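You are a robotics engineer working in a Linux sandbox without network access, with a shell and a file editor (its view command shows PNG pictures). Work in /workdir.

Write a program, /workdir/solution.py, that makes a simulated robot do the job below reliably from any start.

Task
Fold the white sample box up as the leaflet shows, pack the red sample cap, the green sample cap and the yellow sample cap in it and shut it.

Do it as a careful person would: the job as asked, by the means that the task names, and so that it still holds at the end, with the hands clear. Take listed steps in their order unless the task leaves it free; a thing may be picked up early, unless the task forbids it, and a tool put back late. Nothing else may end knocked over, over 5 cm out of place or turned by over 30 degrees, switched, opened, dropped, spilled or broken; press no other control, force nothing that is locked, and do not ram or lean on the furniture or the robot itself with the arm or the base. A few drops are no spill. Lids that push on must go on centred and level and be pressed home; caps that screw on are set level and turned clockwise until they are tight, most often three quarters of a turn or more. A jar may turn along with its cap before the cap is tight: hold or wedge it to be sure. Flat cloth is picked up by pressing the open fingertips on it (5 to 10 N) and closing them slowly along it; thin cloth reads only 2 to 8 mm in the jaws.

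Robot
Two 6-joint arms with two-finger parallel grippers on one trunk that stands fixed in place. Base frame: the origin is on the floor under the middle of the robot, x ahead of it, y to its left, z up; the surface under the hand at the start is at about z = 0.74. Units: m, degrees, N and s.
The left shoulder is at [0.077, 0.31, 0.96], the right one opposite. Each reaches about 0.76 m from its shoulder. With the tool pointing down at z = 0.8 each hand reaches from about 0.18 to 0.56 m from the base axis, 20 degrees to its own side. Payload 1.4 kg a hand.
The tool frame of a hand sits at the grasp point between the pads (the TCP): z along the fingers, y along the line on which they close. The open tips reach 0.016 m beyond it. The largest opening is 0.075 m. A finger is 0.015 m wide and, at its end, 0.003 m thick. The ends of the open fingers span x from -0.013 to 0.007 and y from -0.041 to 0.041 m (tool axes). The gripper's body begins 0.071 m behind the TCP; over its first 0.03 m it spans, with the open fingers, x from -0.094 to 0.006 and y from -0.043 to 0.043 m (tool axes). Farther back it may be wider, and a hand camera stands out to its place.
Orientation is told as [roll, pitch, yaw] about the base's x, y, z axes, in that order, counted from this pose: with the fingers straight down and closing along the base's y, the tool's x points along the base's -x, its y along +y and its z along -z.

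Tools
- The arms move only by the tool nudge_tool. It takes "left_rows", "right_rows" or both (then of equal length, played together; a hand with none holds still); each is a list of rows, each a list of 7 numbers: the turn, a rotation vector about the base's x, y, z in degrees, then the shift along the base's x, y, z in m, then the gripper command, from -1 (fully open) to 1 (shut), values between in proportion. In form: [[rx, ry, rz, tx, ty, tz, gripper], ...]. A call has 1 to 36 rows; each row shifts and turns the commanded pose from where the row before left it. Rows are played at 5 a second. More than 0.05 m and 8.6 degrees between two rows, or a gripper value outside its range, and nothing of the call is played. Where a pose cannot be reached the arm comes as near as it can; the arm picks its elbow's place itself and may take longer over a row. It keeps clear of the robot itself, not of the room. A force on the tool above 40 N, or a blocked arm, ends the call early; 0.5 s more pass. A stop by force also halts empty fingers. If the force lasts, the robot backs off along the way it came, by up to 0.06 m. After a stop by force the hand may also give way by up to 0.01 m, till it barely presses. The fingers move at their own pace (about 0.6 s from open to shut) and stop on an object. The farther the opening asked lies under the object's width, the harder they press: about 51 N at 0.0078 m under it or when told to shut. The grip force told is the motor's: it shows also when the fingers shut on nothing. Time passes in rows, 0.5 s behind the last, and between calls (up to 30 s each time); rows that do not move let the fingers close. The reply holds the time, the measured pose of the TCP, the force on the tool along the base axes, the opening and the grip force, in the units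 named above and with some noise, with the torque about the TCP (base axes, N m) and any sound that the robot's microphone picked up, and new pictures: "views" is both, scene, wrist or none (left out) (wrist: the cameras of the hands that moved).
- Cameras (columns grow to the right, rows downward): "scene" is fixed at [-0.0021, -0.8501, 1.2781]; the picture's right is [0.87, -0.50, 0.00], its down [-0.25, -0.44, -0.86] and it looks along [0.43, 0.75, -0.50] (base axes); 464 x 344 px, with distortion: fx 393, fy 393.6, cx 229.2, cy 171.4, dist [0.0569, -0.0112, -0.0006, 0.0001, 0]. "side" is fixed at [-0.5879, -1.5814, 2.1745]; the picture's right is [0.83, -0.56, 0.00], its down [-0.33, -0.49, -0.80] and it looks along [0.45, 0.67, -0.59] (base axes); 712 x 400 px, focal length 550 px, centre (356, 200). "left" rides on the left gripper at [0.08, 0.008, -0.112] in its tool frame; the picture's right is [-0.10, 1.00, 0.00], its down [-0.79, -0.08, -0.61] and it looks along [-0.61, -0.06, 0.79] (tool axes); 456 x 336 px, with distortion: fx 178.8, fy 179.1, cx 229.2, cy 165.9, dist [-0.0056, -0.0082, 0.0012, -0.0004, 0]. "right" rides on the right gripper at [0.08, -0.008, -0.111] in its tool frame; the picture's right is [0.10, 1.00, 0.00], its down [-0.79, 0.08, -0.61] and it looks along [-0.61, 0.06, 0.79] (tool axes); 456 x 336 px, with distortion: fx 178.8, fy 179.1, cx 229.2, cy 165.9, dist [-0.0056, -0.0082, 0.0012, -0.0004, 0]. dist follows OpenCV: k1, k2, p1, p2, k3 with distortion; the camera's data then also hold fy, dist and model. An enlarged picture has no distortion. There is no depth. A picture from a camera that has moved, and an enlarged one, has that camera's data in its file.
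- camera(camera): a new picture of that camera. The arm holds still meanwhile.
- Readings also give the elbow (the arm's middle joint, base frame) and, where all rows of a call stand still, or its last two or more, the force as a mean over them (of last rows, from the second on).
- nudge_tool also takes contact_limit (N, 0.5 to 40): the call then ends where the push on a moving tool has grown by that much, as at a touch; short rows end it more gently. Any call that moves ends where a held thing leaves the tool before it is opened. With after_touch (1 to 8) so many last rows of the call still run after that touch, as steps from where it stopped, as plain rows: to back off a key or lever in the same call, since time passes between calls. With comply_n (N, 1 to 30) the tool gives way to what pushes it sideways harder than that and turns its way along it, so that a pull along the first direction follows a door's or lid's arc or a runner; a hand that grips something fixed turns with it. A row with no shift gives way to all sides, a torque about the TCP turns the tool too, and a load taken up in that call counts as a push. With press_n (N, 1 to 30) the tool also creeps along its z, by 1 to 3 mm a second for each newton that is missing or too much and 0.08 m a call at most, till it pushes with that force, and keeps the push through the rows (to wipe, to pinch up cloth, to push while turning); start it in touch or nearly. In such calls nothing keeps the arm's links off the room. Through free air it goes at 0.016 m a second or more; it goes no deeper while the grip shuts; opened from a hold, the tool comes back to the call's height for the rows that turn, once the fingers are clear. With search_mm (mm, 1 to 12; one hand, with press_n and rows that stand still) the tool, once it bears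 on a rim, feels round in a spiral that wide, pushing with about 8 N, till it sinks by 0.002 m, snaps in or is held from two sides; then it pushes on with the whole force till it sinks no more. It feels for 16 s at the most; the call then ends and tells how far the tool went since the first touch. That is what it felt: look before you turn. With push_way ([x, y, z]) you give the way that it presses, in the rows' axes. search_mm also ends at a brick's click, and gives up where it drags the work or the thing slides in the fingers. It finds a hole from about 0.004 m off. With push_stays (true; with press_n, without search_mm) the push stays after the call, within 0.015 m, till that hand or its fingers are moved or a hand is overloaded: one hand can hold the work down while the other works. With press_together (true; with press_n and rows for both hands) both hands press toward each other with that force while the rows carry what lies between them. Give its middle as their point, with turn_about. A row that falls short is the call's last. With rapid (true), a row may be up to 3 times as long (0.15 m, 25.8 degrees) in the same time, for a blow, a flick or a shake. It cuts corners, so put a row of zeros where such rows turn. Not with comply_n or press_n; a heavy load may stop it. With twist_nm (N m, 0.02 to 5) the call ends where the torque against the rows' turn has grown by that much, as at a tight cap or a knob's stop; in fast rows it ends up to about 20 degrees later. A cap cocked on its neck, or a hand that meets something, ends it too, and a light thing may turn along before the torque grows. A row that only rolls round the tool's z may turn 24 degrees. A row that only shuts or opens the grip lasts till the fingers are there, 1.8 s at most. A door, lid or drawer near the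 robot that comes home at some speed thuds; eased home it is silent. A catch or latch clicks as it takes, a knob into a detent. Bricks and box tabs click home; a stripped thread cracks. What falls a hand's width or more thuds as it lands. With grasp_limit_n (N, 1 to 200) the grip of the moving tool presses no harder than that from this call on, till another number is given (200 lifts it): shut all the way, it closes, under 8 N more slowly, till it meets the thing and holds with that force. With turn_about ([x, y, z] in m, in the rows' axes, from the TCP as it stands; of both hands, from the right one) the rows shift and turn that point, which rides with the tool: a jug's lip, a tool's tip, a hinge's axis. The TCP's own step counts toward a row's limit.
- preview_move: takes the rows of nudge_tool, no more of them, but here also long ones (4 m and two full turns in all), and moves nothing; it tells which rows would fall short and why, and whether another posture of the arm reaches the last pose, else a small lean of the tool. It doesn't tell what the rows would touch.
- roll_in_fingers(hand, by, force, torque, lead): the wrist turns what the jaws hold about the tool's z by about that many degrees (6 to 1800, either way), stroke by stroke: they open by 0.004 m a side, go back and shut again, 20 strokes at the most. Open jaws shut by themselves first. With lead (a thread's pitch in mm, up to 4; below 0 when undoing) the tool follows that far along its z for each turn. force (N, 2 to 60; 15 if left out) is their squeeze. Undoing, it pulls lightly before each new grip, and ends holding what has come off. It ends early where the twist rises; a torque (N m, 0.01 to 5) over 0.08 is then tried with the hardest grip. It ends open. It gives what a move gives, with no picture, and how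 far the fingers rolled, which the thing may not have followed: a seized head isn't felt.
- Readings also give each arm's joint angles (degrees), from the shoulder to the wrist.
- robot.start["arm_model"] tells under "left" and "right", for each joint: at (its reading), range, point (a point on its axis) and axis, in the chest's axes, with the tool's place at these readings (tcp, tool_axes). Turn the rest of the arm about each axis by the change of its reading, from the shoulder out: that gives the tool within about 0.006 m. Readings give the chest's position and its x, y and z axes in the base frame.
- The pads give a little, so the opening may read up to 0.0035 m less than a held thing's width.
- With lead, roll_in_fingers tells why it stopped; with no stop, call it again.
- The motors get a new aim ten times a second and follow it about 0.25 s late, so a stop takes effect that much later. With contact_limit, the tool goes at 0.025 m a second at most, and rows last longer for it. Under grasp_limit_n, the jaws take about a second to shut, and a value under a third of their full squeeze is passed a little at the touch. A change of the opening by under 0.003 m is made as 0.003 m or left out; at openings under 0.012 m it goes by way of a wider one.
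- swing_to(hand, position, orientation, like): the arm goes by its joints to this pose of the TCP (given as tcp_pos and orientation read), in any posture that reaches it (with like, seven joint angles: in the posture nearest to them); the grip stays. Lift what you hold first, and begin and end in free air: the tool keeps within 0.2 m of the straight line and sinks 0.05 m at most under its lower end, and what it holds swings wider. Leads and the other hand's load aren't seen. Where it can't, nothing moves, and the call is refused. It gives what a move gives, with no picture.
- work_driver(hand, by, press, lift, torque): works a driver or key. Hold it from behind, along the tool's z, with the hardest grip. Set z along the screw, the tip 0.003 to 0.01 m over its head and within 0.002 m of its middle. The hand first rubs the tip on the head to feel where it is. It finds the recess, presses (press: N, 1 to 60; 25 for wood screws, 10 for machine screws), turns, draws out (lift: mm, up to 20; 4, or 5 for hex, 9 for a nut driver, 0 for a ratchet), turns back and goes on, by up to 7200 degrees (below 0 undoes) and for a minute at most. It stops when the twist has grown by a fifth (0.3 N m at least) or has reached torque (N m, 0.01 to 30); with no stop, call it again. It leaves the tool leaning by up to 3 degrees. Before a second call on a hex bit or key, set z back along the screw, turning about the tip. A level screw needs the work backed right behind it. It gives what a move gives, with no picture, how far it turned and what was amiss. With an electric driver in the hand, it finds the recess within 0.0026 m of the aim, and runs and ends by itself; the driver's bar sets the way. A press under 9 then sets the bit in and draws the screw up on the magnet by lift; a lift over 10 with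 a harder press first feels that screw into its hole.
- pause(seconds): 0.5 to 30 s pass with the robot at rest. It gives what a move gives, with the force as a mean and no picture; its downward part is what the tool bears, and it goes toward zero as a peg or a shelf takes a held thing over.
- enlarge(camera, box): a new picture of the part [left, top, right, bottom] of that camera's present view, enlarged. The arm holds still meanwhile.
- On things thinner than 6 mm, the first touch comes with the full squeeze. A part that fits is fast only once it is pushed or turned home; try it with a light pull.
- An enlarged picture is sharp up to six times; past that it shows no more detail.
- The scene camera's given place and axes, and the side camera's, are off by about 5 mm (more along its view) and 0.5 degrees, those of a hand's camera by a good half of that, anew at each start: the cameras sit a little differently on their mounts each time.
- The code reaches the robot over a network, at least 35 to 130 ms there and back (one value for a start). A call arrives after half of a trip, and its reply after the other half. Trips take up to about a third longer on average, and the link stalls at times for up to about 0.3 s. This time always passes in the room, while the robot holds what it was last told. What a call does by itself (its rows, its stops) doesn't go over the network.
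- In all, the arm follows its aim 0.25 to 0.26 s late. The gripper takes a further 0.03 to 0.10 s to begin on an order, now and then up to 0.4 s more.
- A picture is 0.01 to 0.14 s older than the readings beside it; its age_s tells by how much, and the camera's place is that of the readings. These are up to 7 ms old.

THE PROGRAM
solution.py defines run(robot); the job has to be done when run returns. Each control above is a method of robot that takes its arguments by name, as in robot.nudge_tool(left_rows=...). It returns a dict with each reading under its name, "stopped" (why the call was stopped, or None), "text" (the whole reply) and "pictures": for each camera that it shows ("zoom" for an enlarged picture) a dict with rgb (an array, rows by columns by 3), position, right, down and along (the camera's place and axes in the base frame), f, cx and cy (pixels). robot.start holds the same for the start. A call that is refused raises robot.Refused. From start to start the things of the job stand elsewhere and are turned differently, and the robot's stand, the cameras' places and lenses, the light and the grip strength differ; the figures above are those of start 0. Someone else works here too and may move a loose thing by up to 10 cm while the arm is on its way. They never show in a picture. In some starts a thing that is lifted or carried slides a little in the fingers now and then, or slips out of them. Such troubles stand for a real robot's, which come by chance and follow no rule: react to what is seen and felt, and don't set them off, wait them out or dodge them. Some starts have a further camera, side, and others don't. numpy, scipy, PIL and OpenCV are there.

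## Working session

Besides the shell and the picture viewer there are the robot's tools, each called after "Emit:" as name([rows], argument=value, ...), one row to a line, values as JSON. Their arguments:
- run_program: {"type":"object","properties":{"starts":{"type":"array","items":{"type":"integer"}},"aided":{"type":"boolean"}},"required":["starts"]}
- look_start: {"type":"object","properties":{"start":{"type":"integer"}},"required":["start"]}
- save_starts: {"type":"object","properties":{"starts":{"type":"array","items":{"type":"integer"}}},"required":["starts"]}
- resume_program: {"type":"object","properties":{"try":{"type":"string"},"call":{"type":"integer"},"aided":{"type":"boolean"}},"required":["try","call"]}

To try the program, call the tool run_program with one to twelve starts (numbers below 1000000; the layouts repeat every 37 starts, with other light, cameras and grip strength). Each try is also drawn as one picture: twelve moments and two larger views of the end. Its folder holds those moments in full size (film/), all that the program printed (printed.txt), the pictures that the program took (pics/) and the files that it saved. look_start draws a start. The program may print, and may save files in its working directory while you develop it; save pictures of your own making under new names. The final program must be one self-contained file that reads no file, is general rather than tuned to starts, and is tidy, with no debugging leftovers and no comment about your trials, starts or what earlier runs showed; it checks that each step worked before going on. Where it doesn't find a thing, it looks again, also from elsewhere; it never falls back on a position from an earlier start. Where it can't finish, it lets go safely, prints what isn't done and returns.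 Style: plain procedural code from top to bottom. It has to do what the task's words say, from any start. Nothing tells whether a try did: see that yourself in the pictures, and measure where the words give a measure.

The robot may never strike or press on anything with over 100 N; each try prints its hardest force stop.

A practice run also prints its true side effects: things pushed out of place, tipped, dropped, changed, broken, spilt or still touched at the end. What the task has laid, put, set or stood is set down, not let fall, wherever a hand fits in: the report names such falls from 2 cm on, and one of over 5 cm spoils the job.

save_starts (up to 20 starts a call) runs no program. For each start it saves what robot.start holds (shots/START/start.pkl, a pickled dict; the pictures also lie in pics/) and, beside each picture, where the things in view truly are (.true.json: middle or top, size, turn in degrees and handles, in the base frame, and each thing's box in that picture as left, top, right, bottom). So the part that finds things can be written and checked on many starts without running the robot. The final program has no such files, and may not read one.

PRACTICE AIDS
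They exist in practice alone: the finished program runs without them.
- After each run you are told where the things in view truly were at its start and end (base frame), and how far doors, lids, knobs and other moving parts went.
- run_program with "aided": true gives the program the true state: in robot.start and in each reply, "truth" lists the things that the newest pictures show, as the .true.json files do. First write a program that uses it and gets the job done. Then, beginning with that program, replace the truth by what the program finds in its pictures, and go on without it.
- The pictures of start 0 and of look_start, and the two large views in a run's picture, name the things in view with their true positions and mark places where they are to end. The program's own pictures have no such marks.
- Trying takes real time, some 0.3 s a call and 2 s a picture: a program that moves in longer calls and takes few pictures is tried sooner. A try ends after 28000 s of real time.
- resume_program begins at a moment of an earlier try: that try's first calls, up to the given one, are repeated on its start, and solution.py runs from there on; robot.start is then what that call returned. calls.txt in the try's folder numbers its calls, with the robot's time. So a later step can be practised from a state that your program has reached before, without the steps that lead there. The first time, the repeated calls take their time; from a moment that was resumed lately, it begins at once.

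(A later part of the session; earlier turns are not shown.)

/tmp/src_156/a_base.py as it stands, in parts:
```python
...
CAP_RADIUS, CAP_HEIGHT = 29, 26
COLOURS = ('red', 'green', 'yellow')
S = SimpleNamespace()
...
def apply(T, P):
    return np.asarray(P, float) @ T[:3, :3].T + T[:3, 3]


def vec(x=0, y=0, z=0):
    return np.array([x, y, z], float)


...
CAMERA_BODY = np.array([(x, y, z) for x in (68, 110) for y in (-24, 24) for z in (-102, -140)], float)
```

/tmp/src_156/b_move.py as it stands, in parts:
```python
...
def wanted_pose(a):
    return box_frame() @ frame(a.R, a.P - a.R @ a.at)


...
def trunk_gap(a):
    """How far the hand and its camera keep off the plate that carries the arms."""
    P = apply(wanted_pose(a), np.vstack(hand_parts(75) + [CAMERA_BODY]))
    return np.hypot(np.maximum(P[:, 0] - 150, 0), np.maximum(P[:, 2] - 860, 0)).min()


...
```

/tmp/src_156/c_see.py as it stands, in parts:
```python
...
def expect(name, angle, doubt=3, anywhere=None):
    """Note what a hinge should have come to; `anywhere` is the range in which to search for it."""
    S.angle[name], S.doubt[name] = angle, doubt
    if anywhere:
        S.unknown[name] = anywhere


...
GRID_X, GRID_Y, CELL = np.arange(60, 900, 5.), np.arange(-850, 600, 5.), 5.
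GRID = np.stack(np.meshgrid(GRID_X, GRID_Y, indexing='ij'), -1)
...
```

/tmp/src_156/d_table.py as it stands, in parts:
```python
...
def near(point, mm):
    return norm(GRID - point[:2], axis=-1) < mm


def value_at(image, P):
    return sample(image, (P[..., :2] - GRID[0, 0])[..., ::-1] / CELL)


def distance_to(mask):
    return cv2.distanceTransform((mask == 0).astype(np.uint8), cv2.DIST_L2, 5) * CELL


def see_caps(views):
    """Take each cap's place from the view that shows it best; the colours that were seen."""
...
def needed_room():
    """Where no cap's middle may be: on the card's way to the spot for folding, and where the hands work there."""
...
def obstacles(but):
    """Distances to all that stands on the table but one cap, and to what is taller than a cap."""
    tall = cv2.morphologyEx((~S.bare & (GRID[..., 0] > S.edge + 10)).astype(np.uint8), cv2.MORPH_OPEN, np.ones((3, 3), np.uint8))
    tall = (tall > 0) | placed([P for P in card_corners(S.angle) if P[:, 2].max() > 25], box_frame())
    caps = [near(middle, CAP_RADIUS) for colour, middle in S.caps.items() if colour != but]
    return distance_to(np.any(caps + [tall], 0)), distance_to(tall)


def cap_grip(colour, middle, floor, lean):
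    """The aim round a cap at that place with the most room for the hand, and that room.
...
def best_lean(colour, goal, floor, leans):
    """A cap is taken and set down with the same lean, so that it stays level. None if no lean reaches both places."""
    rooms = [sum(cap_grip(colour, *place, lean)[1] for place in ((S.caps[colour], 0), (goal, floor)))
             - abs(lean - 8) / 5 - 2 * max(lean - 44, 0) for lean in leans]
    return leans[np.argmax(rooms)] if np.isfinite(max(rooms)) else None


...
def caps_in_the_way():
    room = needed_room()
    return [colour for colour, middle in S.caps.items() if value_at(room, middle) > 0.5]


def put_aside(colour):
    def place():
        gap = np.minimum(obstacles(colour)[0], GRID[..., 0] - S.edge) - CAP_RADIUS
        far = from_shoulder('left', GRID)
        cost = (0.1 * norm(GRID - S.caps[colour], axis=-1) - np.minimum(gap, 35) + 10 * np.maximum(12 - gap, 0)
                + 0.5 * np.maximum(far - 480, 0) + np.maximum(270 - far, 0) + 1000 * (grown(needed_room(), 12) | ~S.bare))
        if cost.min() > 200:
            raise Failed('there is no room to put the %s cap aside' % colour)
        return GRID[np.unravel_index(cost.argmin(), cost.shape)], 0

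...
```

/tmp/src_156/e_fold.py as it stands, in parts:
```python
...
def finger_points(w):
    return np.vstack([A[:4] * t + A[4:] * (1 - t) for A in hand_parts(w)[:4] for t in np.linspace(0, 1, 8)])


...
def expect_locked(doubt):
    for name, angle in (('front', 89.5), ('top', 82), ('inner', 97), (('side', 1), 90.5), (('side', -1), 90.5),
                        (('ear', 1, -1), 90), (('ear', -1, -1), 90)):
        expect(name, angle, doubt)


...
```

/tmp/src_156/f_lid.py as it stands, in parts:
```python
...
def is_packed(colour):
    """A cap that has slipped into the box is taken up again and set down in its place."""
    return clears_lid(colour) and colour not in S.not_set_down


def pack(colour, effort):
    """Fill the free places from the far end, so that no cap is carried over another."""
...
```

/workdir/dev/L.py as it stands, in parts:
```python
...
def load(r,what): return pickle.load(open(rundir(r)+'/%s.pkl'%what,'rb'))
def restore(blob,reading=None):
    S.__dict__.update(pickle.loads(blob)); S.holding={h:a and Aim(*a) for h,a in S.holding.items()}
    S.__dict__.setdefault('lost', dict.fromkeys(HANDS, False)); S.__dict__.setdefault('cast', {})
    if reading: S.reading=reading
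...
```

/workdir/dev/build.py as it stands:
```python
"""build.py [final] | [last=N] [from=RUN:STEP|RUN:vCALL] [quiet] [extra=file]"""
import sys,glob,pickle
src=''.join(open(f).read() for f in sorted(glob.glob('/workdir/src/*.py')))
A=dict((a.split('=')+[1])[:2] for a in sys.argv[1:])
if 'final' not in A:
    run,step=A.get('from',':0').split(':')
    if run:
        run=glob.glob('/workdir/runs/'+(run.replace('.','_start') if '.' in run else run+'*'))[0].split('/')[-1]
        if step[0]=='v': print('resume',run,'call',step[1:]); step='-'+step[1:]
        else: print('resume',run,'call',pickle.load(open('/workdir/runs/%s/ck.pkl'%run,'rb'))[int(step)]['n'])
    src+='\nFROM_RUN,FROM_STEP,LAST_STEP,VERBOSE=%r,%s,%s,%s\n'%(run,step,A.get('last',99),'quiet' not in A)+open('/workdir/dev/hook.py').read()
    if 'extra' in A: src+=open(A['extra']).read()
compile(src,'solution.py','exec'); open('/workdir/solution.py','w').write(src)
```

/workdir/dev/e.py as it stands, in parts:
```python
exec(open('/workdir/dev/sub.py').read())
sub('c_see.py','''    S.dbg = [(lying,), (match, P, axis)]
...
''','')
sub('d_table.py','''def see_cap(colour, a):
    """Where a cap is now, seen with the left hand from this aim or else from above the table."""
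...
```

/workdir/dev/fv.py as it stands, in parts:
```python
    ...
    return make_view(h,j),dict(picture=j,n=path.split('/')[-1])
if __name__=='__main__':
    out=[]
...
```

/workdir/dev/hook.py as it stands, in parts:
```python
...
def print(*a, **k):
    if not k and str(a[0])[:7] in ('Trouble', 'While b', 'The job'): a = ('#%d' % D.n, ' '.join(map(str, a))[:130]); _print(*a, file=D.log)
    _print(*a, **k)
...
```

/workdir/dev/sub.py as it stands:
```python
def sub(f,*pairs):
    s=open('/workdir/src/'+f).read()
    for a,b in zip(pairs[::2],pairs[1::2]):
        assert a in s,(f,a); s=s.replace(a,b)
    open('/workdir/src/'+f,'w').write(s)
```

View /workdir/pics/m.png

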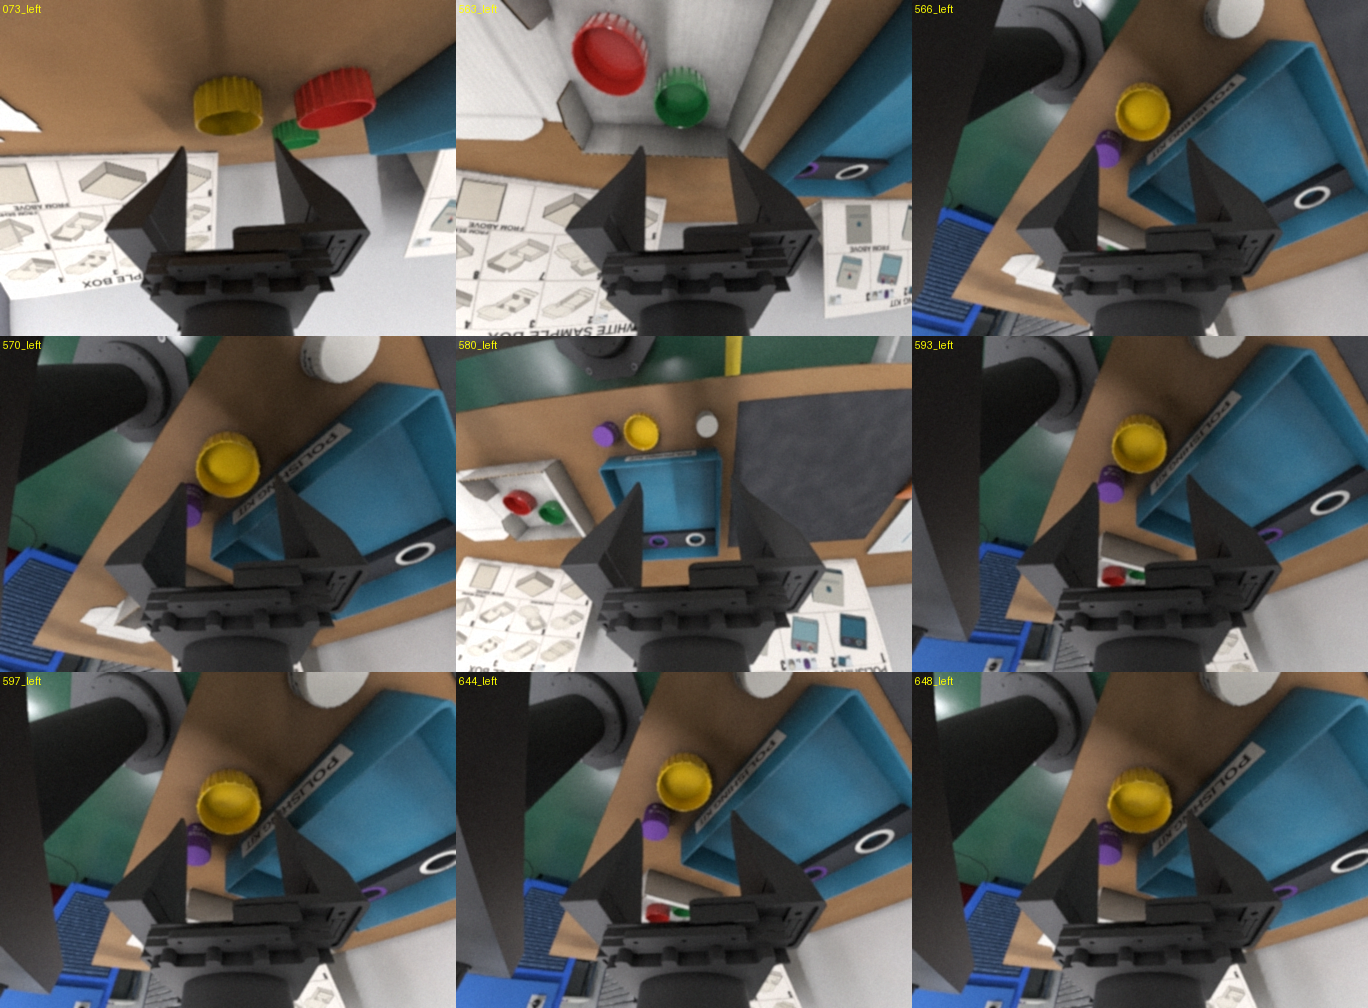

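```bash
cd /workdir && cat dev/hook.py; ls dev; ls runs | tail -40 | tr '\n' ' '; df -h /workdir | tail -1
```

```text
# ================================================================ DEV HOOK (not part of the final program)
import pickle as _pk, sys as _sys, time as _time, os as _os, traceback as _tb
np.set_printoptions(suppress=True, linewidth=220)
D = SimpleNamespace(n=0, truth=None, log=open('log.txt', 'w'), ck={}, views=[], step=0, rows=[])
def P_(*a): print(*a); L_(*a)
def L_(*a): print(*a, file=D.log); D.log.flush()
_SHORT = {('side', 1): 'rs', ('side', -1): 'ls', ('ear', 1, -1): 'rfe', ('ear', 1, 1): 'rbe', ('ear', -1, -1): 'lfe', ('ear', -1, 1): 'lbe',
          'front': 'fw', 'top': 'wt', 'inner': 'iw', 'back': 'bw', 'lid': 'l', 'flap': 'lf', ('wing', 1): 'rlw', ('wing', -1): 'llw'}
def _truth(r):
    if 'truth' not in r: return None
    L = r['truth'] if isinstance(r['truth'], list) else r['truth']['things']
    return {''.join(w[0] for w in t['name'].replace('white sample box', '').split()) if 'white sample box' in t['name'] else t['name']: t for t in L}
def _stack():
    return '/'.join(f.name for f in _tb.extract_stack()[:-2] if f.name in globals() and f.name[0] != '_' and f.name not in ('run', 'do_job', 'achieve', 'call', 'play', 'move'))
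_call = call
def call(name, **kw):
    r = _call(name, **kw); D.n += 1
    D.rows.append((D.n, name, _stack(), {k: v for k, v in kw.items()}, {k: v for k, v in r.items() if k not in ('pictures', 'text', 'truth')}, S.estimate.copy(), dict(S.angle), dict(S.sent)))
    if 'truth' in r: D.truth = _truth(r)
    if r.get('stopped'): L_('#%d STOP' % D.n, _stack(), r['stopped'][:90])
    for k in r:
        if 'heard' in k: (L_ if 'click' in r[k] else P_)('#%d HEARD' % D.n, _stack(), r[k])
        if 'reach' in k: L_('#%d REACH' % D.n, _stack(), k[:50], str(r[k])[:110])
    if name == 'swing_to': L_('  #%d SWING' % D.n, _stack(), kw['hand'][0], ((np.array(r[kw['hand'] + '_tcp_pos']) - kw['position']) * 1000).round(0))
    if name == 'nudge_tool':
        L_('  #%d' % D.n, _stack(), *['%s %s w%.0f F%s' % (h[0], where(h).round(0), opening(h), (np.array(r[h + '_contact_force']) @ box_frame()[:3, :3]).round(0)) for h in HANDS if h + '_rows' in kw])
    return r
_learn = learn
def learn(h, a, *k, **kw):
    L_('     lag', h[0], (a.P - where(h, a.at)).round(1), 'aim', a.P.round(0)); return _learn(h, a, *k, **kw)
def state(T=None):
    out = 'box %.0f,%.0f,%.0f' % (*S.estimate[:2], S.estimate[2] % 360)
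    if T and '' in T: out += ' (%.0f,%.0f,%.0f)' % (*np.array(T['']['centre'][:2]) * 1000, T['']['yaw'] % 360)
    for n, k in _SHORT.items():
        t = T.get(k, {}).get('now') if T else None
        if abs(S.angle[n]) > 1 or n in S.unknown or (t is not None and abs(t) > 1):
            out += ' %s=%.0f%s%s' % (k, S.angle[n], '?' * (n in S.unknown), '' if t is None or abs(t - S.angle[n]) < 2.5 else '(%.0f)' % t)
    return out
_make_view = make_view
def make_view(h, picture):
    v = _make_view(h, picture); v.truth = D.truth; v.n = D.n; v.picture = picture; v.reading = {k: x for k, x in S.reading.items() if k not in ('pictures', 'text', 'truth')}
    D.views.append(dict(n=D.n, h=h, picture={k: x for k, x in picture.items() if k != 'rgb'} | dict(png=cv2.imencode('.png', picture['rgb'])[1]), reading=v.reading, truth=D.truth, stack=_stack(), S=_snap())); return v
_best_fit = best_fit
def best_fit(*a, **k):
    D.fit = _best_fit(*a, **k); return D.fit
_absorb = absorb
def absorb(view, *a):
    ok = _absorb(view, *a); L_('#%d SEE' % view.n, view.h[0], _stack(), 'ok' if ok else 'NO', '%d/%.2f' % (D.fit.hits, D.fit.share), state(view.truth)); return ok
_see_caps = see_caps
def see_caps(views):
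    seen = _see_caps(views); T = views[-1].truth or {}
    L_('#%d CAPS' % D.n, *['%s %s%s' % (c, S.caps[c].round(0), (np.array(T[c + ' sample cap']['centre'][:2]) * 1000).round(0) if c + ' sample cap' in T else '') for c in seen]); return seen
def _snap(): return _pk.dumps({k: v for k, v in S.__dict__.items() if k not in ('robot', 'reading', 'holding', 'bare')} | dict(holding={h: a and tuple(a) for h, a in S.holding.items()}))
_achieve = achieve
def achieve(what, done, action, *a, **k):
    D.step += 1
    if D.step < FROM_STEP: return
    if D.step > LAST_STEP: raise SystemExit
    D.ck[D.step] = dict(n=D.n, S=_snap(), bare=S.bare, reading={k: x for k, x in S.reading.items() if k not in ('pictures', 'text', 'truth')})
    n = D.n; L_('==== step', D.step, 'call', D.n, what); count = [0]
    def act(*x): count[0] += 1; return action(*x)
    try: _achieve(what, done, act, *a, **k)
    finally:
        L_('%d@%d %s x%d:' % (D.step, n, what, count[0]), state(D.truth))
        if VERBOSE: print('%d@%d %s x%d:' % (D.step, n, what, count[0]), state(D.truth))
        elif count[0] > 1: print('%d@%d x%d' % (D.step, n, count[0]))
_survey = survey
def survey():
    if FROM_STEP: return
    _survey(); (P_ if VERBOSE else L_)('edge %.0f right %.0f' % (S.edge, S.right_end), S.tray_spot, S.lid_spot, state(D.truth), {c: m.round(0).tolist() for c, m in S.caps.items()})
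_begin = begin
def begin(robot):
    if not FROM_STEP:
        D.truth = _truth(robot.start); return _begin(robot)
    k = _pk.load(open('/workdir/runs/%s/ck.pkl' % FROM_RUN, 'rb')); D.ck = {i: v for i, v in k.items() if i < FROM_STEP or FROM_STEP < 0}
    k = k[FROM_STEP] if FROM_STEP > 0 else dict([v for v in _pk.load(open('/workdir/runs/%s/views.pkl' % FROM_RUN, 'rb')) if v['n'] == -FROM_STEP][0], bare=k[max(k)]['bare'])
    S.__dict__.update(_pk.loads(k['S'])); S.holding = {h: a and Aim(*a) for h, a in S.holding.items()}
    S.robot, S.reading, S.bare, D.n = robot, k['reading'], k['bare'], k['n']
    S.__dict__.setdefault('clicked', S.__dict__.get('clicks', 0) > 0); S.__dict__.setdefault('lost', dict.fromkeys(HANDS, True)); S.__dict__.setdefault('not_set_down', set()); S.__dict__.setdefault('cast', {}); S.__dict__.setdefault('shutting_spot', S.lid_spot - (40 if S.lid_spot[1] < 30 else 0) * Y); S.__dict__.setdefault('front_spot', vec(S.tray_spot[0], -115, 180))
_run = run
def run(robot):
    try: _run(robot)
    except SystemExit: pass
    finally:
        _pk.dump(D.ck, open('ck.pkl', 'wb')); _pk.dump(D.rows, open('rows.pkl', 'wb')); _pk.dump(D.views, open('views.pkl', 'wb'))
        P_('calls', D.n, 'clock', S.reading['clock'])
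import builtins; _print = builtins.print
def print(*a, **k):
    if not k and str(a[0])[:7] in ('Trouble', 'While b', 'The job'): a = ('#%d' % D.n, ' '.join(map(str, a))[:130]); _print(*a, file=D.log)
    _print(*a, **k)
def T_(tag=''):
    call('camera', camera='scene'); P_(tag, ' '.join('%s%s F%s' % (h[0], where(h).round(0), (np.array(S.reading[h + '_contact_force']) @ box_frame()[:3, :3]).round(0)) for h in HANDS).replace('. ', ' ').replace('.]', ']').replace('  ', ' ').replace('  ', ' '),
       '(%.0f,%.0f,%.1f)' % (*np.array(D.truth['']['centre'][:2]) * 1000, D.truth['']['yaw'] % 360), *['%s=%.0f' % (k, D.truth[k]['now']) for k in _SHORT.values() if k in D.truth and abs(D.truth[k].get('now', 0)) > 1])
L.py
am.py
base.py
body.pkl
build.py
chk.py
cm.py
dry.py
e.py
e1.py
e10.py
e11.py
e12.py
e13.py
e14.py
e15.py
e2.py
e3.py
e4.py
e5.py
e6.py
e7.py
e8.py
e9.py
ed1.py
fit11.pkl
fit2.pkl
fit7.pkl
fitkp.py
fv.py
g1.py
g2.py
geo.py
hook.py
inbox.py
kin.py
lay.py
lg.sh
lib.py
mont.py
offs.py
ops.py
ov.py
ov2.py
ov3.py
pin.py
pin2.py
pn.py
probe206.py
pv.py
q.py
q1.py
q2.py
q3.py
q4.py
r1.py
r2.py
r3.py
r4.py
r5.py
r6.py
r7.py
r8.py
rim.py
rw.py
sides.py
sides2.py
sm.sh
sub.py
sv.py
sv2.py
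t1.py
t2.py
t3.py
t4.py
t5.py
t6.py
t7.py
t8.py
tk.py
top.npy
v0.py
v1.py
v2.py
v3.py
v4.py
v5.py
v6.py
v7.py
v8.py
vis.py
wb.py
wb2.py
x1.py
x10.py
x11.py
x12.py
x13.py
x14.py
x15.py
x16.py
x17.py
x18.py
x2.py
x3.py
x4.py
x5.py
x6.py
x7.py
x8.py
x9.py
x_front.py
149_start213 149_start214 149_start215 149_start216 149_start217 149_start218 149_start219 149_start220 149_start221 149_start222 149_start223 150_start218 151_start218 152_start222 153_start222 154_start222 155_start206 155_start223 155_start224 155_start225 155_start226 155_start227 155_start228 155_start229 155_start230 155_start231 155_start232 155_start233 156_start234 156_start235 156_start236 156_start237 156_start238 156_start239 156_start240 156_start241 156_start242 156_start243 156_start244 156_start245 /dev/vda        252G  9.2G   73G  12% /
```

```bash
cd /workdir && python3 - <<'E'
import glob,os,collections
L=collections.defaultdict(list)
for f in glob.glob('runs/*/ck.pkl'):
    r,s=f.split('/')[1].split('_start')
    if int(r)>=120: L[int(s)%37].append((int(r),int(s)))
for k in range(37): print(k,sorted(L[k])[-6:])
E
cat dev/L.py | head -40; cat dev/dry.py | head -40
```

```text
0 [(149, 222), (152, 222), (153, 222), (154, 222)]
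1 [(139, 112), (149, 223), (155, 223)]
2 [(128, 2), (139, 113), (155, 224)]
3 [(138, 77), (155, 225)]
4 [(139, 115), (140, 4), (155, 226)]
5 [(128, 5), (131, 5), (135, 5), (155, 227)]
6 [(139, 117), (140, 6), (140, 117), (155, 228)]
7 [(139, 118), (140, 7), (155, 229)]
8 [(155, 230)]
9 [(128, 9), (139, 120), (155, 231)]
10 [(138, 84), (155, 232)]
11 [(137, 11), (139, 122), (155, 233)]
12 [(138, 86)]
13 []
14 [(138, 88)]
15 [(139, 126)]
16 []
17 [(138, 91)]
18 [(140, 18)]
19 [(139, 130)]
20 [(120, 20), (128, 20), (139, 131), (140, 20)]
21 [(138, 95), (143, 206), (146, 206), (147, 206), (148, 206), (155, 206)]
22 [(138, 96)]
23 [(128, 23), (139, 134)]
24 []
25 [(139, 136), (140, 136)]
26 [(121, 26), (122, 26)]
27 [(126, 27), (128, 27), (138, 101), (149, 212)]
28 [(126, 28), (128, 28), (129, 28), (130, 28), (138, 102), (149, 213)]
29 [(126, 29), (140, 140), (149, 214)]
30 [(126, 30), (140, 141), (141, 141), (149, 215)]
31 [(126, 31), (140, 142), (149, 216)]
32 [(126, 32), (140, 143), (149, 217)]
33 [(138, 107), (149, 218), (150, 218), (151, 218)]
34 [(128, 34), (132, 34), (133, 34), (136, 34), (138, 108), (149, 219)]
35 [(126, 35), (140, 146), (149, 220)]
36 [(138, 110), (149, 221)]
"""offline access to the program and to a run's records"""
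import sys,glob,pickle,types,os
os.chdir('/workdir')
exec(''.join(open(f).read() for f in sorted(glob.glob('/workdir/src/*.py'))))
np.set_printoptions(suppress=True,linewidth=220)
def rundir(r): return sorted(glob.glob("/workdir/runs/%s"%(r.replace(".","_start") if "." in r else r+"*")))[0]
def load(r,what): return pickle.load(open(rundir(r)+'/%s.pkl'%what,'rb'))
def restore(blob,reading=None):
    S.__dict__.update(pickle.loads(blob)); S.holding={h:a and Aim(*a) for h,a in S.holding.items()}
    S.__dict__.setdefault('lost', dict.fromkeys(HANDS, False)); S.__dict__.setdefault('cast', {})
    if reading: S.reading=reading
def _chain(a,b,r,n): return [(*(np.array(a,float)+(np.array(b,float)-a)*t),r) for t in np.linspace(0,1,n)]
_BODY=np.array([(x,y,-75,13) for x in(-84,-58,-32,-6) for y in(-31,0,31)]+_chain((-44,0,-112),(-44,0,-175),29,4)+_chain((0,0,-150),(60,0,-131),9,4)+[(90,0,-121,19)],float)
_FINGER=np.array([(0,1.6,13,3),(0,2,4,4),(-10,2,4,4),(1,3,-9,5),(-22,3,-9,5),(1,6,-24,6),(-18,6,-24,6),(-36,6,-24,6),(-4,13,-50,11),(-30,13,-50,11),(-52,13,-48,11),(-72,13,-56,10),(-88,13,-60,8)],float)
def spheres(h,q,w):
    T,pts,axs=forward(h,q)
    F=_FINGER+[0,w/2,0,0]; H=np.vstack([F,F*[1,-1,1,1],_BODY]); H=np.c_[apply(T,H[:,:3]),H[:,3]]
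    out=(pts[4]-pts[5])@axs[4]; o=axs[4]*np.sign(out); c=pts[4]-o*abs(out)
    wrist=[(*(c+o*40),36),(*(c+o*66),36),(*c,30),(*pts[3],36),(*((pts[3]+c+o*70)/2),28)]
    A=np.vstack([H,wrist,_chain(pts[2],pts[3],33,8)[:-1],_chain(pts[1],pts[2],36,8)])
    return A,['finger']*26+['rail']*12+['motor']*4+['cam']*5+['wrist']*5+['fore']*7+['upper']*8
def arm_gap(ql,wl,qr,wr):
    A,na=spheres('left',ql,wl); B,nb=spheres('right',qr,wr)
    G=norm(A[:,None,:3]-B[None,:,:3],axis=2)-A[:,None,3]-B[None,:,3]; i,j=np.unravel_index(G.argmin(),G.shape)
    return '%4.0f %s/%s'%(G.min(),na[i],nb[j])
"""dry.py [edge ...] [only=regex]: gaps and joint margins of every op, without the simulator"""
exec(open('/workdir/dev/L.py').read())
import traceback,re,collections
WANT={}; REC=collections.OrderedDict(); NOW={}; WIDTH={}
_command=command
def command(h,a):
    T,w=_command(h,a); WANT[T.tobytes()]=wanted_pose(a); return T,w
def stack(): return '/'.join(f.name for f in traceback.extract_stack()[1:] if f.name in globals() and f.name not in('stack','play','move','settle','trace','achieve','do_job','note'))
def read_pose(h): return NOW[h]
def read_joints(h): return inverse(h,NOW[h])[0]
def opening(h):
    s=stack(); w=S.sent[h][1]
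    return w if w>0 else 62 if 'crease' in s and not S.holding[h] else 9 if 'carry' in s else 57 if 'move_cap' in s or 'take_cap' in s else 3 if 'lift_lid' in s else 0
def slab(A): return (norm(np.maximum(np.maximum([-999,-420,790]-A[:,:3],A[:,:3]-[150,420,860]),0),axis=1)-A[:,3]).min()
def note(key,v,txt=''):
    d=REC.setdefault((TAG[0],stack()),{})
    if key not in d or v<d[key][0]: d[key]=(v,txt)
def play(goals,step=20,turn=8,wait=0,**o):
    C={h:steps_to(h,G,30,12) for h,G in goals.items()}; sent=dict(S.sent); Wp={}
    for h,G in goals.items():
        out=[]; last=NOW[h]; lc=sent[h][0]
        for T,w in G:
            S.sent[h]=lc,w; n=len(steps_to(h,[(T,w)],30,12)); Wn=WANT.get(T.tobytes(),T); out+=[part_way(last,Wn,i/n) for i in range(1,n+1)]; last=Wn; lc=T
        Wp[h]=out
    S.sent=sent
    for i in range(max(map(len,C.values()))):
        for h in C: j=min(i,len(C[h])-1); S.sent[h]=C[h][j]; NOW[h]=Wp[h][j]
        if not re.search(ONLY,TAG[0]): continue
        Q={}
        for kind,T in(('c',{h:S.sent[h][0] for h in HANDS}),('m',NOW)):
            q={h:inverse(h,T[h]) for h in HANDS}; w={h:max(S.sent[h][1],0) for h in HANDS}
            g=arm_gap(q['left'][0],w['left'],q['right'][0],w['right']).split(); note('gap'+kind,float(g[0]),g[1])
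            for h in C:
                m=np.abs(q[h][0][:,None]-S.arm[h].range).min(1); m[2]-=21
                note('lim'+kind,m.min()-q[h][1],'%s%d'%(h[0],m.argmin())); A=spheres(h,q[h][0],w[h])[0]; note('slab'+kind,slab(A[:52]))
                U=A[-8:]; H=A[:52]; note('own',(norm(H[:,None,:3]-U[None,:,:3],axis=2)-H[:,None,3]-U[None,:,3]).min())
                if kind=='c': note('off',150-norm((S.sent[h][0]-NOW[h])[:3,3]))
def call(name,**k): return {}
def look(h): S.unknown.clear()
def inspect(h): S.unknown.clear()
```

```bash
cd /workdir && python3 dev/build.py last=1
```

```text
(no output)
```

Emit:
run_program(starts=[236], aided=true)

```text
start 236: the program ran to its end; ended at 125 s after 76 calls; force stops 0; side effects: none; picture: runs/157_start236/film.png
truly, at the start (base frame, m): white sample box middle [0.401, -0.303, 0.741], turned 148.0 degrees; red sample cap middle [0.294, 0.035, 0.753], turned 8.0 degrees; white sample box inside top [0.4, -0.304, 0.743], turned 148.0 degrees; green sample cap middle [0.428, 0.095, 0.753], turned -134.0 degrees; yellow sample cap middle [0.552, 0.027, 0.753], turned -62.0 degrees; white sample box right side middle [0.305, -0.244, 0.741], turned to 0.0 degrees (shut 90.0, open 0.0); white paste jar middle [0.285, 0.365, 0.759], turned -90.0 degrees; white sample box right front ear middle [0.367, -0.144, 0.741], turned to -0.0 degrees (shut 90.0, open 0.0); white sample box front wall middle [0.462, -0.203, 0.741], turned to -0.0 degrees (shut 90.0, open 0.0); white sample box right back ear middle [0.244, -0.343, 0.741], turned to 0.0 degrees (shut 90.0, open 0.0); white sample box wall top middle [0.478, -0.178, 0.741], turned to -0.0 degrees (shut 90.0, open 0.0); white sample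 box back wall middle [0.34, -0.402, 0.741], turned to -0.0 degrees (shut 90.0, open 0.0); white sample box inner wall middle [0.492, -0.154, 0.741], turned to -0.0 degrees (shut 90.0, open 0.0); purple paste jar middle [0.285, 0.195, 0.759], turned -90.0 degrees; white sample box left side middle [0.497, -0.361, 0.741], turned to 0.0 degrees (shut 90.0, open 0.0); white sample box left front ear middle [0.558, -0.261, 0.741], turned to -0.0 degrees (shut 90.0, open 0.0)
truly, at the end (base frame, m): white sample box middle [0.401, -0.303, 0.741], turned 148.0 degrees; red sample cap middle [0.556, 0.114, 0.753], turned 7.0 degrees; white sample box inside top [0.4, -0.304, 0.743], turned 148.0 degrees; green sample cap middle [0.645, 0.11, 0.753], turned -122.0 degrees; yellow sample cap middle [0.29, 0.258, 0.753], turned -134.0 degrees; purple paste jar middle [0.285, 0.195, 0.759], turned -90.0 degrees; white paste jar middle [0.285, 0.365, 0.759], turned -90.0 degrees; white sample box back wall middle [0.34, -0.402, 0.741], turned to -0.0 degrees (shut 90.0, open 0.0); white sample box right back ear middle [0.244, -0.343, 0.741], turned to 0.0 degrees (shut 90.0, open 0.0); teal box middle [0.47, 0.28, 0.767], turned -90.0 degrees; white sample box lid middle [0.281, -0.498, 0.741], turned to 0.0 degrees (shut 90.0, open 0.0); white sample box right lid wing middle [0.192, -0.447, 0.741], turned to 0.0 degrees (shut 90.0, open 0.0); white sample box right side middle [0.305, -0.244, 0.741], turned to 0.0 degrees (shut 90.0, open 0.0); white sample box left back ear middle [0.435, -0.461, 0.741], turned to 0.0 degrees (shut 90.0, open 0.0); white sample box left lid wing middle [0.366, -0.554, 0.741], turned to 0.0 degrees (shut 90.0, open 0.0); white sample box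 left side middle [0.497, -0.361, 0.741], turned to 0.0 degrees (shut 90.0, open 0.0)
truly, parts that move: white sample box right side turns from 90 (shut) to 0 (open) degrees: 0 at the start, 0 to 0 on the way, 0 at the end; white sample box right front ear turns from 90 (shut) to 0 (open) degrees: -0 at the start, -0 to -0 on the way, -0 at the end; white sample box front wall turns from 90 (shut) to 0 (open) degrees: -0 at the start, -0 to -0 on the way, -0 at the end; white sample box right back ear turns from 90 (shut) to 0 (open) degrees: 0 at the start, 0 to 0 on the way, 0 at the end; white sample box wall top turns from 90 (shut) to 0 (open) degrees: -0 at the start, -0 to -0 on the way, -0 at the end; white sample box back wall turns from 90 (shut) to 0 (open) degrees: -0 at the start, -0 to -0 on the way, -0 at the end; white sample box inner wall turns from 90 (shut) to 0 (open) degrees: -0 at the start, -0 to -0 on the way, -0 at the end; white sample box left side turns from 90 (shut) to 0 (open) degrees: 0 at the start, 0 to 0 on the way, 0 at the end
edge 222 right -700 [ 402. -175.  180.] [402. -15. 180.] box 387,-303,148 (401,-303,148) {'red': [278.0, 35.0], 'green': [411.0, 96.0], 'yellow': [538.0, 25.0]}
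1@15 the caps are out of the way x3: box 388,-303,148 (401,-303,148)
calls 76 clock 125.4
```

```bash
cd /workdir && cat > dev/aside.py <<'E'
"""aside.py [RUN.START ...]: plan the caps' moves offline; prints place, lean and room of each grip"""
exec(open('/workdir/dev/L.py').read())
import collections,time
from multiprocessing import Pool
def runs():
    L={}
    for f in glob.glob('runs/*/ck.pkl'):
        r,s=f.split('/')[1].split('_start')
        if int(r)>=121 and 1 in pickle.load(open(f,'rb')): L[int(s)%37]=max(L.get(int(s)%37,(0,0)),(int(r),int(s)))
    return ['%d.%d'%L[k] for k in sorted(L)]
OUT=[]
def raw(colour,middle,floor,lean):
    a,m=cap_grip(colour,middle,floor,lean)
    low,tall=obstacles(colour)
    P=apply(wanted_pose(a),np.vstack([finger_points(72),CAMERA_BODY]))-S.estimate[3]*Z
    return min(value_at(low,P[P[:,2]<32]).min(),value_at(tall,P[P[:,2]<64]).min()),trunk_gap(a)-22,m
def move_cap(colour,place,leans,into_box=False):
    lean=best_lean(colour,*place(),leans)
    if lean is None: OUT.append('%s:none'%colour[0]); return False
    goal,floor=place()
    OUT.append('%s%s(%d,%d)>%s l%d %d/%d>%d/%d'%(colour[0],'P'*into_box,*S.caps[colour],'' if into_box else '(%d,%d)'%tuple(goal),lean,*np.minimum(raw(colour,S.caps[colour],0,lean)[:2],22),*np.minimum(raw(colour,goal,floor,lean)[:2],22)))
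    S.caps[colour]=goal; return True
def go_to(*a): pass
def one(r):
    OUT.clear(); t=time.time()
    k=load(r,'ck')[1]; restore(k['S'],k['reading']); S.bare=k['bare']
    S.__dict__.setdefault('front_spot', vec(S.tray_spot[0], -115, 180)); S.not_set_down=set(); S.clicked=False
    try:
        for _ in range(8):
            if caps_in_the_way(): put_aside(caps_in_the_way()[0])
        if PIC:
            im=np.dstack([S.bare*120+60]*3).astype(np.uint8); im[needed_room(),2]+=60
            for c,m in S.caps.items(): im[near(m,29)]={'red':(0,0,255),'green':(0,200,0),'yellow':(0,220,220)}[c]
            cv2.imwrite('pics/map%s.png'%r,cv2.resize(im[::-1,::-1][:150,:200],None,fx=4,fy=4,interpolation=0))
        S.estimate[:3]=S.packing_spot; S.clicked=True; expect_locked(0)
        for s in(1,-1): expect(('ear',s,1),90)
        for c in COLOURS:
            for e in range(4):
                if not is_packed(c): pack(c,0)
    except (Mishap,Failed) as e: OUT.append('!!'+str(e))
    return '%s L%d e%d %.0fs: %s'%(r,int(r.split('.')[1])%37,S.edge,time.time()-t,' | '.join(OUT))
PIC=len(sys.argv)>1
if __name__=='__main__':
    with Pool(4) as p: print('\n'.join(p.map(one,sys.argv[1:] or runs())))
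E
nproc; OMP_NUM_THREADS=1 python3 dev/aside.py 157.236; OMP_NUM_THREADS=1 timeout 550 python3 dev/aside.py | tee /tmp/aside0.txt
```

```text
2
157.236 L14 e222 16s: r(277,34)>(545,110) l13 22/22>22/22 | g(410,96)>(635,105) l37 22/22>21/22 | y(538,24)>(275,255) l44 22/22>2/20 | rP(545,110)> l13 20/22>15/22 | g:none | g(635,105)>(550,105) l31 5/22>22/22 | gP(550,105)> l19 22/22>9/22 | yP(275,255)> l7 0/7>10/22
154.222 L0 e278 5s: g(344,3)>(445,160) l7 22/22>22/22 | rP(353,183)> l25 22/22>22/22 | gP(445,160)> l0 22/22>14/22 | yP(578,187)> l25 22/22>11/22
155.223 L1 e295 18s: r(322,-45)>(420,160) l7 22/22>22/22 | g(331,131)>(355,215) l7 22/22>20/22 | rP(420,160)> l25 22/22>22/22 | gP(355,215)> l0 22/22>12/22 | y:none | y(650,190)>(530,205) l37 22/22>22/22 | yP(530,205)> l19 22/22>11/22
155.224 L2 e190 6s: g(494,145)>(495,160) l7 22/22>22/22 | y(383,130)>(385,160) l7 22/22>22/22 | rP(280,177)> l25 22/22>22/22 | gP(495,160)> l7 22/22>12/22 | yP(385,160)> l7 21/22>10/22
155.225 L3 e195 8s: g(399,137)>(400,160) l7 22/22>22/22 | y(277,-31)>(315,160) l0 22/22>20/22 | rP(234,165)> l25 11/1>22/22 | gP(400,160)> l25 20/22>12/22 | yP(315,160)> l7 22/22>11/22
155.226 L4 e328 18s: rP(391,203)> l25 22/22>22/22 | g:none | g(731,219)>(530,205) l47 0/22>22/22 | gP(530,205)> l0 22/22>13/22 | yP(583,281)> l25 22/22>12/22
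155.227 L5 e284 7s: r(331,22)>(350,160) l7 22/22>22/22 | y(462,33)>(445,160) l7 22/22>22/22 | rP(350,160)> l13 19/22>16/22 | gP(530,124)> l7 22/22>11/22 | yP(445,160)> l19 21/22>11/22
155.228 L6 e267 5s: rP(384,288)> l25 22/22>22/22 | gP(327,189)> l0 22/22>12/22 | yP(616,283)> l25 21/22>11/22
155.229 L7 e284 15s: g(381,125)>(375,160) l7 22/22>22/22 | rP(468,180)> l25 22/22>22/22 | gP(375,160)> l7 21/22>11/22 | y:none | y(644,125)>(520,165) l31 22/22>22/22 | yP(520,165)> l19 22/22>11/22
155.230 L8 e289 24s: r(526,3)>(530,145) l19 22/22>22/22 | rP(530,145)> l13 22/22>16/22 | g:none | g(685,15)>(530,145) l50 22/22>4/22 | gP(530,145)> l19 22/22>11/22 | yP(370,156)> l7 22/22>11/22
155.231 L9 e328 7s: rP(395,155)> l25 22/22>22/22 | gP(520,166)> l7 22/22>10/22 | yP(629,234)> l25 22/22>12/22
155.232 L10 e239 5s: r(331,61)>(475,160) l7 22/22>22/22 | rP(475,160)> l25 21/22>21/22 | gP(381,158)> l13 22/22>8/22 | yP(275,168)> l7 22/22>11/22
155.233 L11 e345 7s: rP(491,159)> l25 22/22>21/22 | gP(446,256)> l0 21/22>13/22 | yP(597,140)> l25 22/22>11/22
138.86 L12 e244 10s: r(419,105)>(420,160) l7 22/22>22/22 | y(580,33)>(515,160) l25 22/22>22/22 | rP(420,160)> l25 22/22>21/22 | gP(293,158)> l7 22/22>12/22 | yP(515,160)> l25 22/22>12/22
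157.236 L14 e222 36s: r(277,34)>(545,110) l13 22/22>22/22 | g(410,96)>(635,105) l37 22/22>21/22 | y(538,24)>(275,255) l44 22/22>2/20 | rP(545,110)> l13 20/22>15/22 | g:none | g(635,105)>(550,105) l31 5/22>22/22 | gP(550,105)> l19 22/22>9/22 | yP(275,255)> l7 0/7>10/22
139.126 L15 e295 9s: r(362,19)>(440,160) l7 22/22>22/22 | g(482,68)>(530,155) l7 22/22>22/22 | rP(440,160)> l25 22/22>22/22 | gP(530,155)> l19 22/22>11/22 | yP(347,158)> l7 22/22>11/22
138.91 L17 e233 7s: g(473,125)>(475,160) l7 22/22>22/22 | rP(330,160)> l25 22/22>22/22 | gP(475,160)> l0 22/22>13/22 | yP(602,244)> l25 22/22>12/22
140.18 L18 e284 13s: rP(335,262)> l13 22/22>16/22 | gP(487,227)> l0 22/22>12/22 | y:none | y(646,242)>(535,240) l31 22/22>22/22 | yP(535,240)> l19 22/22>11/22
139.130 L19 e278 16s: y(520,118)>(530,140) l7 22/22>22/22 | r:none | r(629,130)>(420,160) l31 22/22>22/22 | rP(420,160)> l25 22/22>22/22 | gP(489,221)> l0 22/22>12/22 | yP(530,140)> l19 22/22>11/22
140.20 L20 e278 10s: r(358,47)>(360,160) l7 22/22>22/22 | y(535,38)>(485,160) l19 22/22>22/22 | rP(360,160)> l25 22/22>22/22 | gP(577,140)> l19 22/22>1/22 | yP(485,160)> l7 22/22>12/22
155.206 L21 e170 3s: rP(354,223)> l25 22/22>22/22 | gP(517,241)> l7 22/22>12/22 | yP(257,191)> l7 22/22>11/22
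138.96 L22 e233 3s: rP(321,232)> l25 22/22>22/22 | gP(436,236)> l0 22/22>13/22 | yP(539,294)> l7 22/22>12/22
139.134 L23 e334 10s: g(446,110)>(475,160) l7 22/22>22/22 | y(592,70)>(550,215) l37 22/22>22/22 | rP(394,205)> l25 22/22>21/22 | gP(475,160)> l7 22/22>11/22 | yP(550,215)> l13 22/22>8/22
140.136 L25 e345 30s: r(390,129)>(410,160) l7 22/22>22/22 | rP(410,160)> l25 22/22>21/22 | g:none | g(638,86)>(520,165) l37 22/22>22/22 | gP(520,165)> l7 22/22>10/22 | y:none | y(680,181)>(530,205) l44 14/22>22/22 | yP(530,205)> l19 22/22>11/22
122.26 L26 e278 7s: g(474,29)>(420,160) l7 22/22>22/22 | rP(503,197)> l25 22/22>22/22 | gP(420,160)> l7 22/22>11/22 | yP(596,172)> l19 0/22>10/22
149.212 L27 e334 19s: r(449,28)>(400,160) l0 22/22>20/22 | g(488,131)>(490,160) l7 22/22>21/22 | y(610,48)>(560,100) l31 22/22>22/22 | rP(400,160)> l25 21/22>21/22 | gP(490,160)> l7 22/22>11/22 | yP(560,100)> l25 22/22>13/22
149.213 L28 e278 30s: r(335,9)>(530,105) l13 22/22>21/22 | g(422,0)>(330,250) l41 22/22>12/21 | y(409,104)>(620,105) l41 22/22>21/22 | rP(530,105)> l25 21/22>22/22 | gP(330,250)> l13 2/16>9/22 | y:none | y(620,105)>(530,105) l31 3/22>21/22 | yP(530,105)> l13 21/22>7/22
149.214 L29 e180 6s: r(270,57)>(255,100) l-8 22/22>22/22 | rP(255,100)> l25 22/19>22/22 | gP(328,195)> l-8 22/22>14/22 | yP(465,216)> l7 22/22>12/22
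149.215 L30 e345 9s: g(411,123)>(410,160) l7 22/22>22/22 | rP(474,241)> l25 22/22>21/22 | gP(410,160)> l0 22/22>13/22 | yP(624,185)> l25 22/22>11/22
149.216 L31 e345 20s: g(522,106)>(515,160) l7 22/22>22/22 | rP(468,241)> l25 22/22>21/22 | gP(515,160)> l7 22/22>10/22 | y:none | y(665,154)>(525,180) l37 22/22>22/22 | yP(525,180)> l19 22/22>11/22
149.217 L32 e222 4s: rP(541,149)> l25 22/22>22/22 | gP(393,266)> l0 22/22>13/22 | yP(413,170)> l7 22/22>12/22
151.218 L33 e300 22s: r(482,52)>(495,160) l7 22/22>22/22 | g(403,147)>(405,160) l7 22/22>21/22 | rP(495,160)> l25 21/22>22/22 | gP(405,160)> l7 22/22>11/22 | y:none | y(659,37)>(525,155) l44 22/22>12/22 | yP(525,155)> l19 22/22>10/22
149.219 L34 e190 7s: r(284,110)>(255,110) l-8 22/22>22/22 | g(428,135)>(430,160) l7 22/22>22/22 | rP(255,110)> l25 22/20>22/22 | gP(430,160)> l0 22/22>13/22 | yP(524,158)> l7 22/22>12/22
149.220 L35 e222 2s: rP(346,194)> l25 22/22>22/22 | gP(354,320)> l0 22/22>13/22 | yP(455,262)> l7 22/22>12/22
149.221 L36 e228 12s: r(292,87)>(295,170) l7 22/22>21/22 | y(433,154)>(435,180) l0 22/22>22/22 | rP(295,170)> l25 22/22>22/22 | gP(604,144)> l25 22/22>7/22 | yP(435,180)> l7 22/22>12/22
```

View /workdir/pics/map157.236.png

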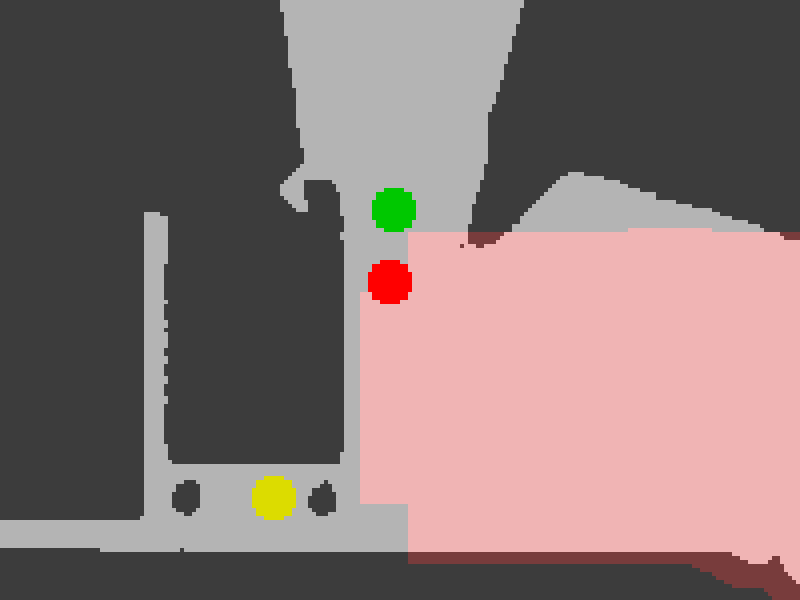

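```bash
cd /workdir && grep -n "distance_to" src/*.py && python3 - <<'E'
exec(open('/workdir/dev/sub.py').read())
sub('d_table.py','''def distance_to(mask):
    return cv2.distanceTransform((mask == 0).astype(np.uint8), cv2.DIST_L2, 5) * CELL
''','''def distance_to(mask):
    """Below zero inside the mask."""
    outside, inside = [cv2.distanceTransform(part.astype(np.uint8), cv2.DIST_L2, 5) * CELL for part in (~mask, mask)]
    return outside - np.maximum(inside - CELL, 0)
''','''gap = np.minimum(obstacles(colour)[0], GRID[..., 0] - S.edge) - CAP_RADIUS''','''gap = np.minimum(obstacles(colour)[0], GRID[..., 0] - S.edge + 10) - CAP_RADIUS''')
E
OMP_NUM_THREADS=1 timeout 570 python3 dev/aside.py > /tmp/aside1.txt; python3 - <<'E'
import re
a=open('/tmp/aside0.txt').read().splitlines(); b=open('/tmp/aside1.txt').read().splitlines()
for x,y in zip(a,b):
    f=lambda s: re.sub(r' \d+s:',':',s)
    if f(x)!=f(y): print(f(y))
E
```

```text
src/d_table.py:38:def distance_to(mask):
src/d_table.py:233:    return distance_to(np.any(caps + [tall], 0)), distance_to(tall)
155.223 L1 e295: r(322,-45)>(420,160) l7 22/22>22/22 | g(331,131)>(345,205) l7 22/22>22/22 | rP(420,160)> l25 22/22>22/22 | gP(345,205)> l0 22/22>12/22 | y:none | y(650,190)>(530,205) l37 22/22>22/22 | yP(530,205)> l19 22/22>11/22
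155.226 L4 e328: rP(391,203)> l25 22/22>22/22 | g:none | g(731,219)>(530,205) l47 -16/22>22/22 | gP(530,205)> l0 22/22>13/22 | yP(583,281)> l25 22/22>12/22
155.227 L5 e284: r(331,22)>(340,160) l7 22/22>22/22 | y(462,33)>(445,160) l7 22/22>22/22 | rP(340,160)> l13 22/22>16/22 | gP(530,124)> l7 22/22>11/22 | yP(445,160)> l19 21/22>11/22
157.236 L14 e222: r(277,34)>(255,100) l-8 22/22>22/22 | g(410,96)>(545,110) l13 22/22>22/22 | y(538,24)>(635,105) l37 22/22>21/22 | rP(255,100)> l25 22/19>22/22 | gP(545,110)> l13 20/22>9/22 | y:none | y(635,105)>(550,105) l31 5/22>22/22 | yP(550,105)> l19 22/22>9/22
140.136 L25 e345: r(390,129)>(400,160) l7 22/22>22/22 | rP(400,160)> l25 22/22>21/22 | g:none | g(638,86)>(520,165) l37 22/22>22/22 | gP(520,165)> l7 22/22>10/22 | y:none | y(680,181)>(530,205) l44 14/22>22/22 | yP(530,205)> l19 22/22>11/22
122.26 L26 e278: g(474,29)>(420,160) l7 22/22>22/22 | rP(503,197)> l25 22/22>22/22 | gP(420,160)> l7 22/22>11/22 | yP(596,172)> l25 1/22>11/22
149.213 L28 e278: r(335,9)>(325,255) l13 22/22>8/11 | g(422,0)>(530,105) l13 22/22>21/22 | y(409,104)>(620,105) l41 22/22>21/22 | rP(325,255)> l13 8/11>14/22 | gP(530,105)> l13 20/22>9/22 | y:none | y(620,105)>(530,105) l31 3/22>21/22 | yP(530,105)> l13 21/22>7/22
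```

```bash
cd /workdir && OMP_NUM_THREADS=1 python3 dev/aside.py 122.26 155.226 149.213 >/dev/null; sed -i 's/^        S.estimate\[:3\]=S.packing_spot/        S.estimate[:3]=S.packing_spot/' dev/aside.py; python3 - <<'E'
import cv2,numpy as np,pickle,glob
ims=[cv2.resize(cv2.imread('/workdir/pics/map%s.png'%r),None,fx=.55,fy=.55) for r in('122.26','155.226','149.213')]
cv2.imwrite('/workdir/pics/m.png',np.hstack(ims))
E
ls runs | grep -E "start(26|63|100|137|174|211)$"
```

```text
114_start26
121_start26
122_start26
134_start63
142_start211
```

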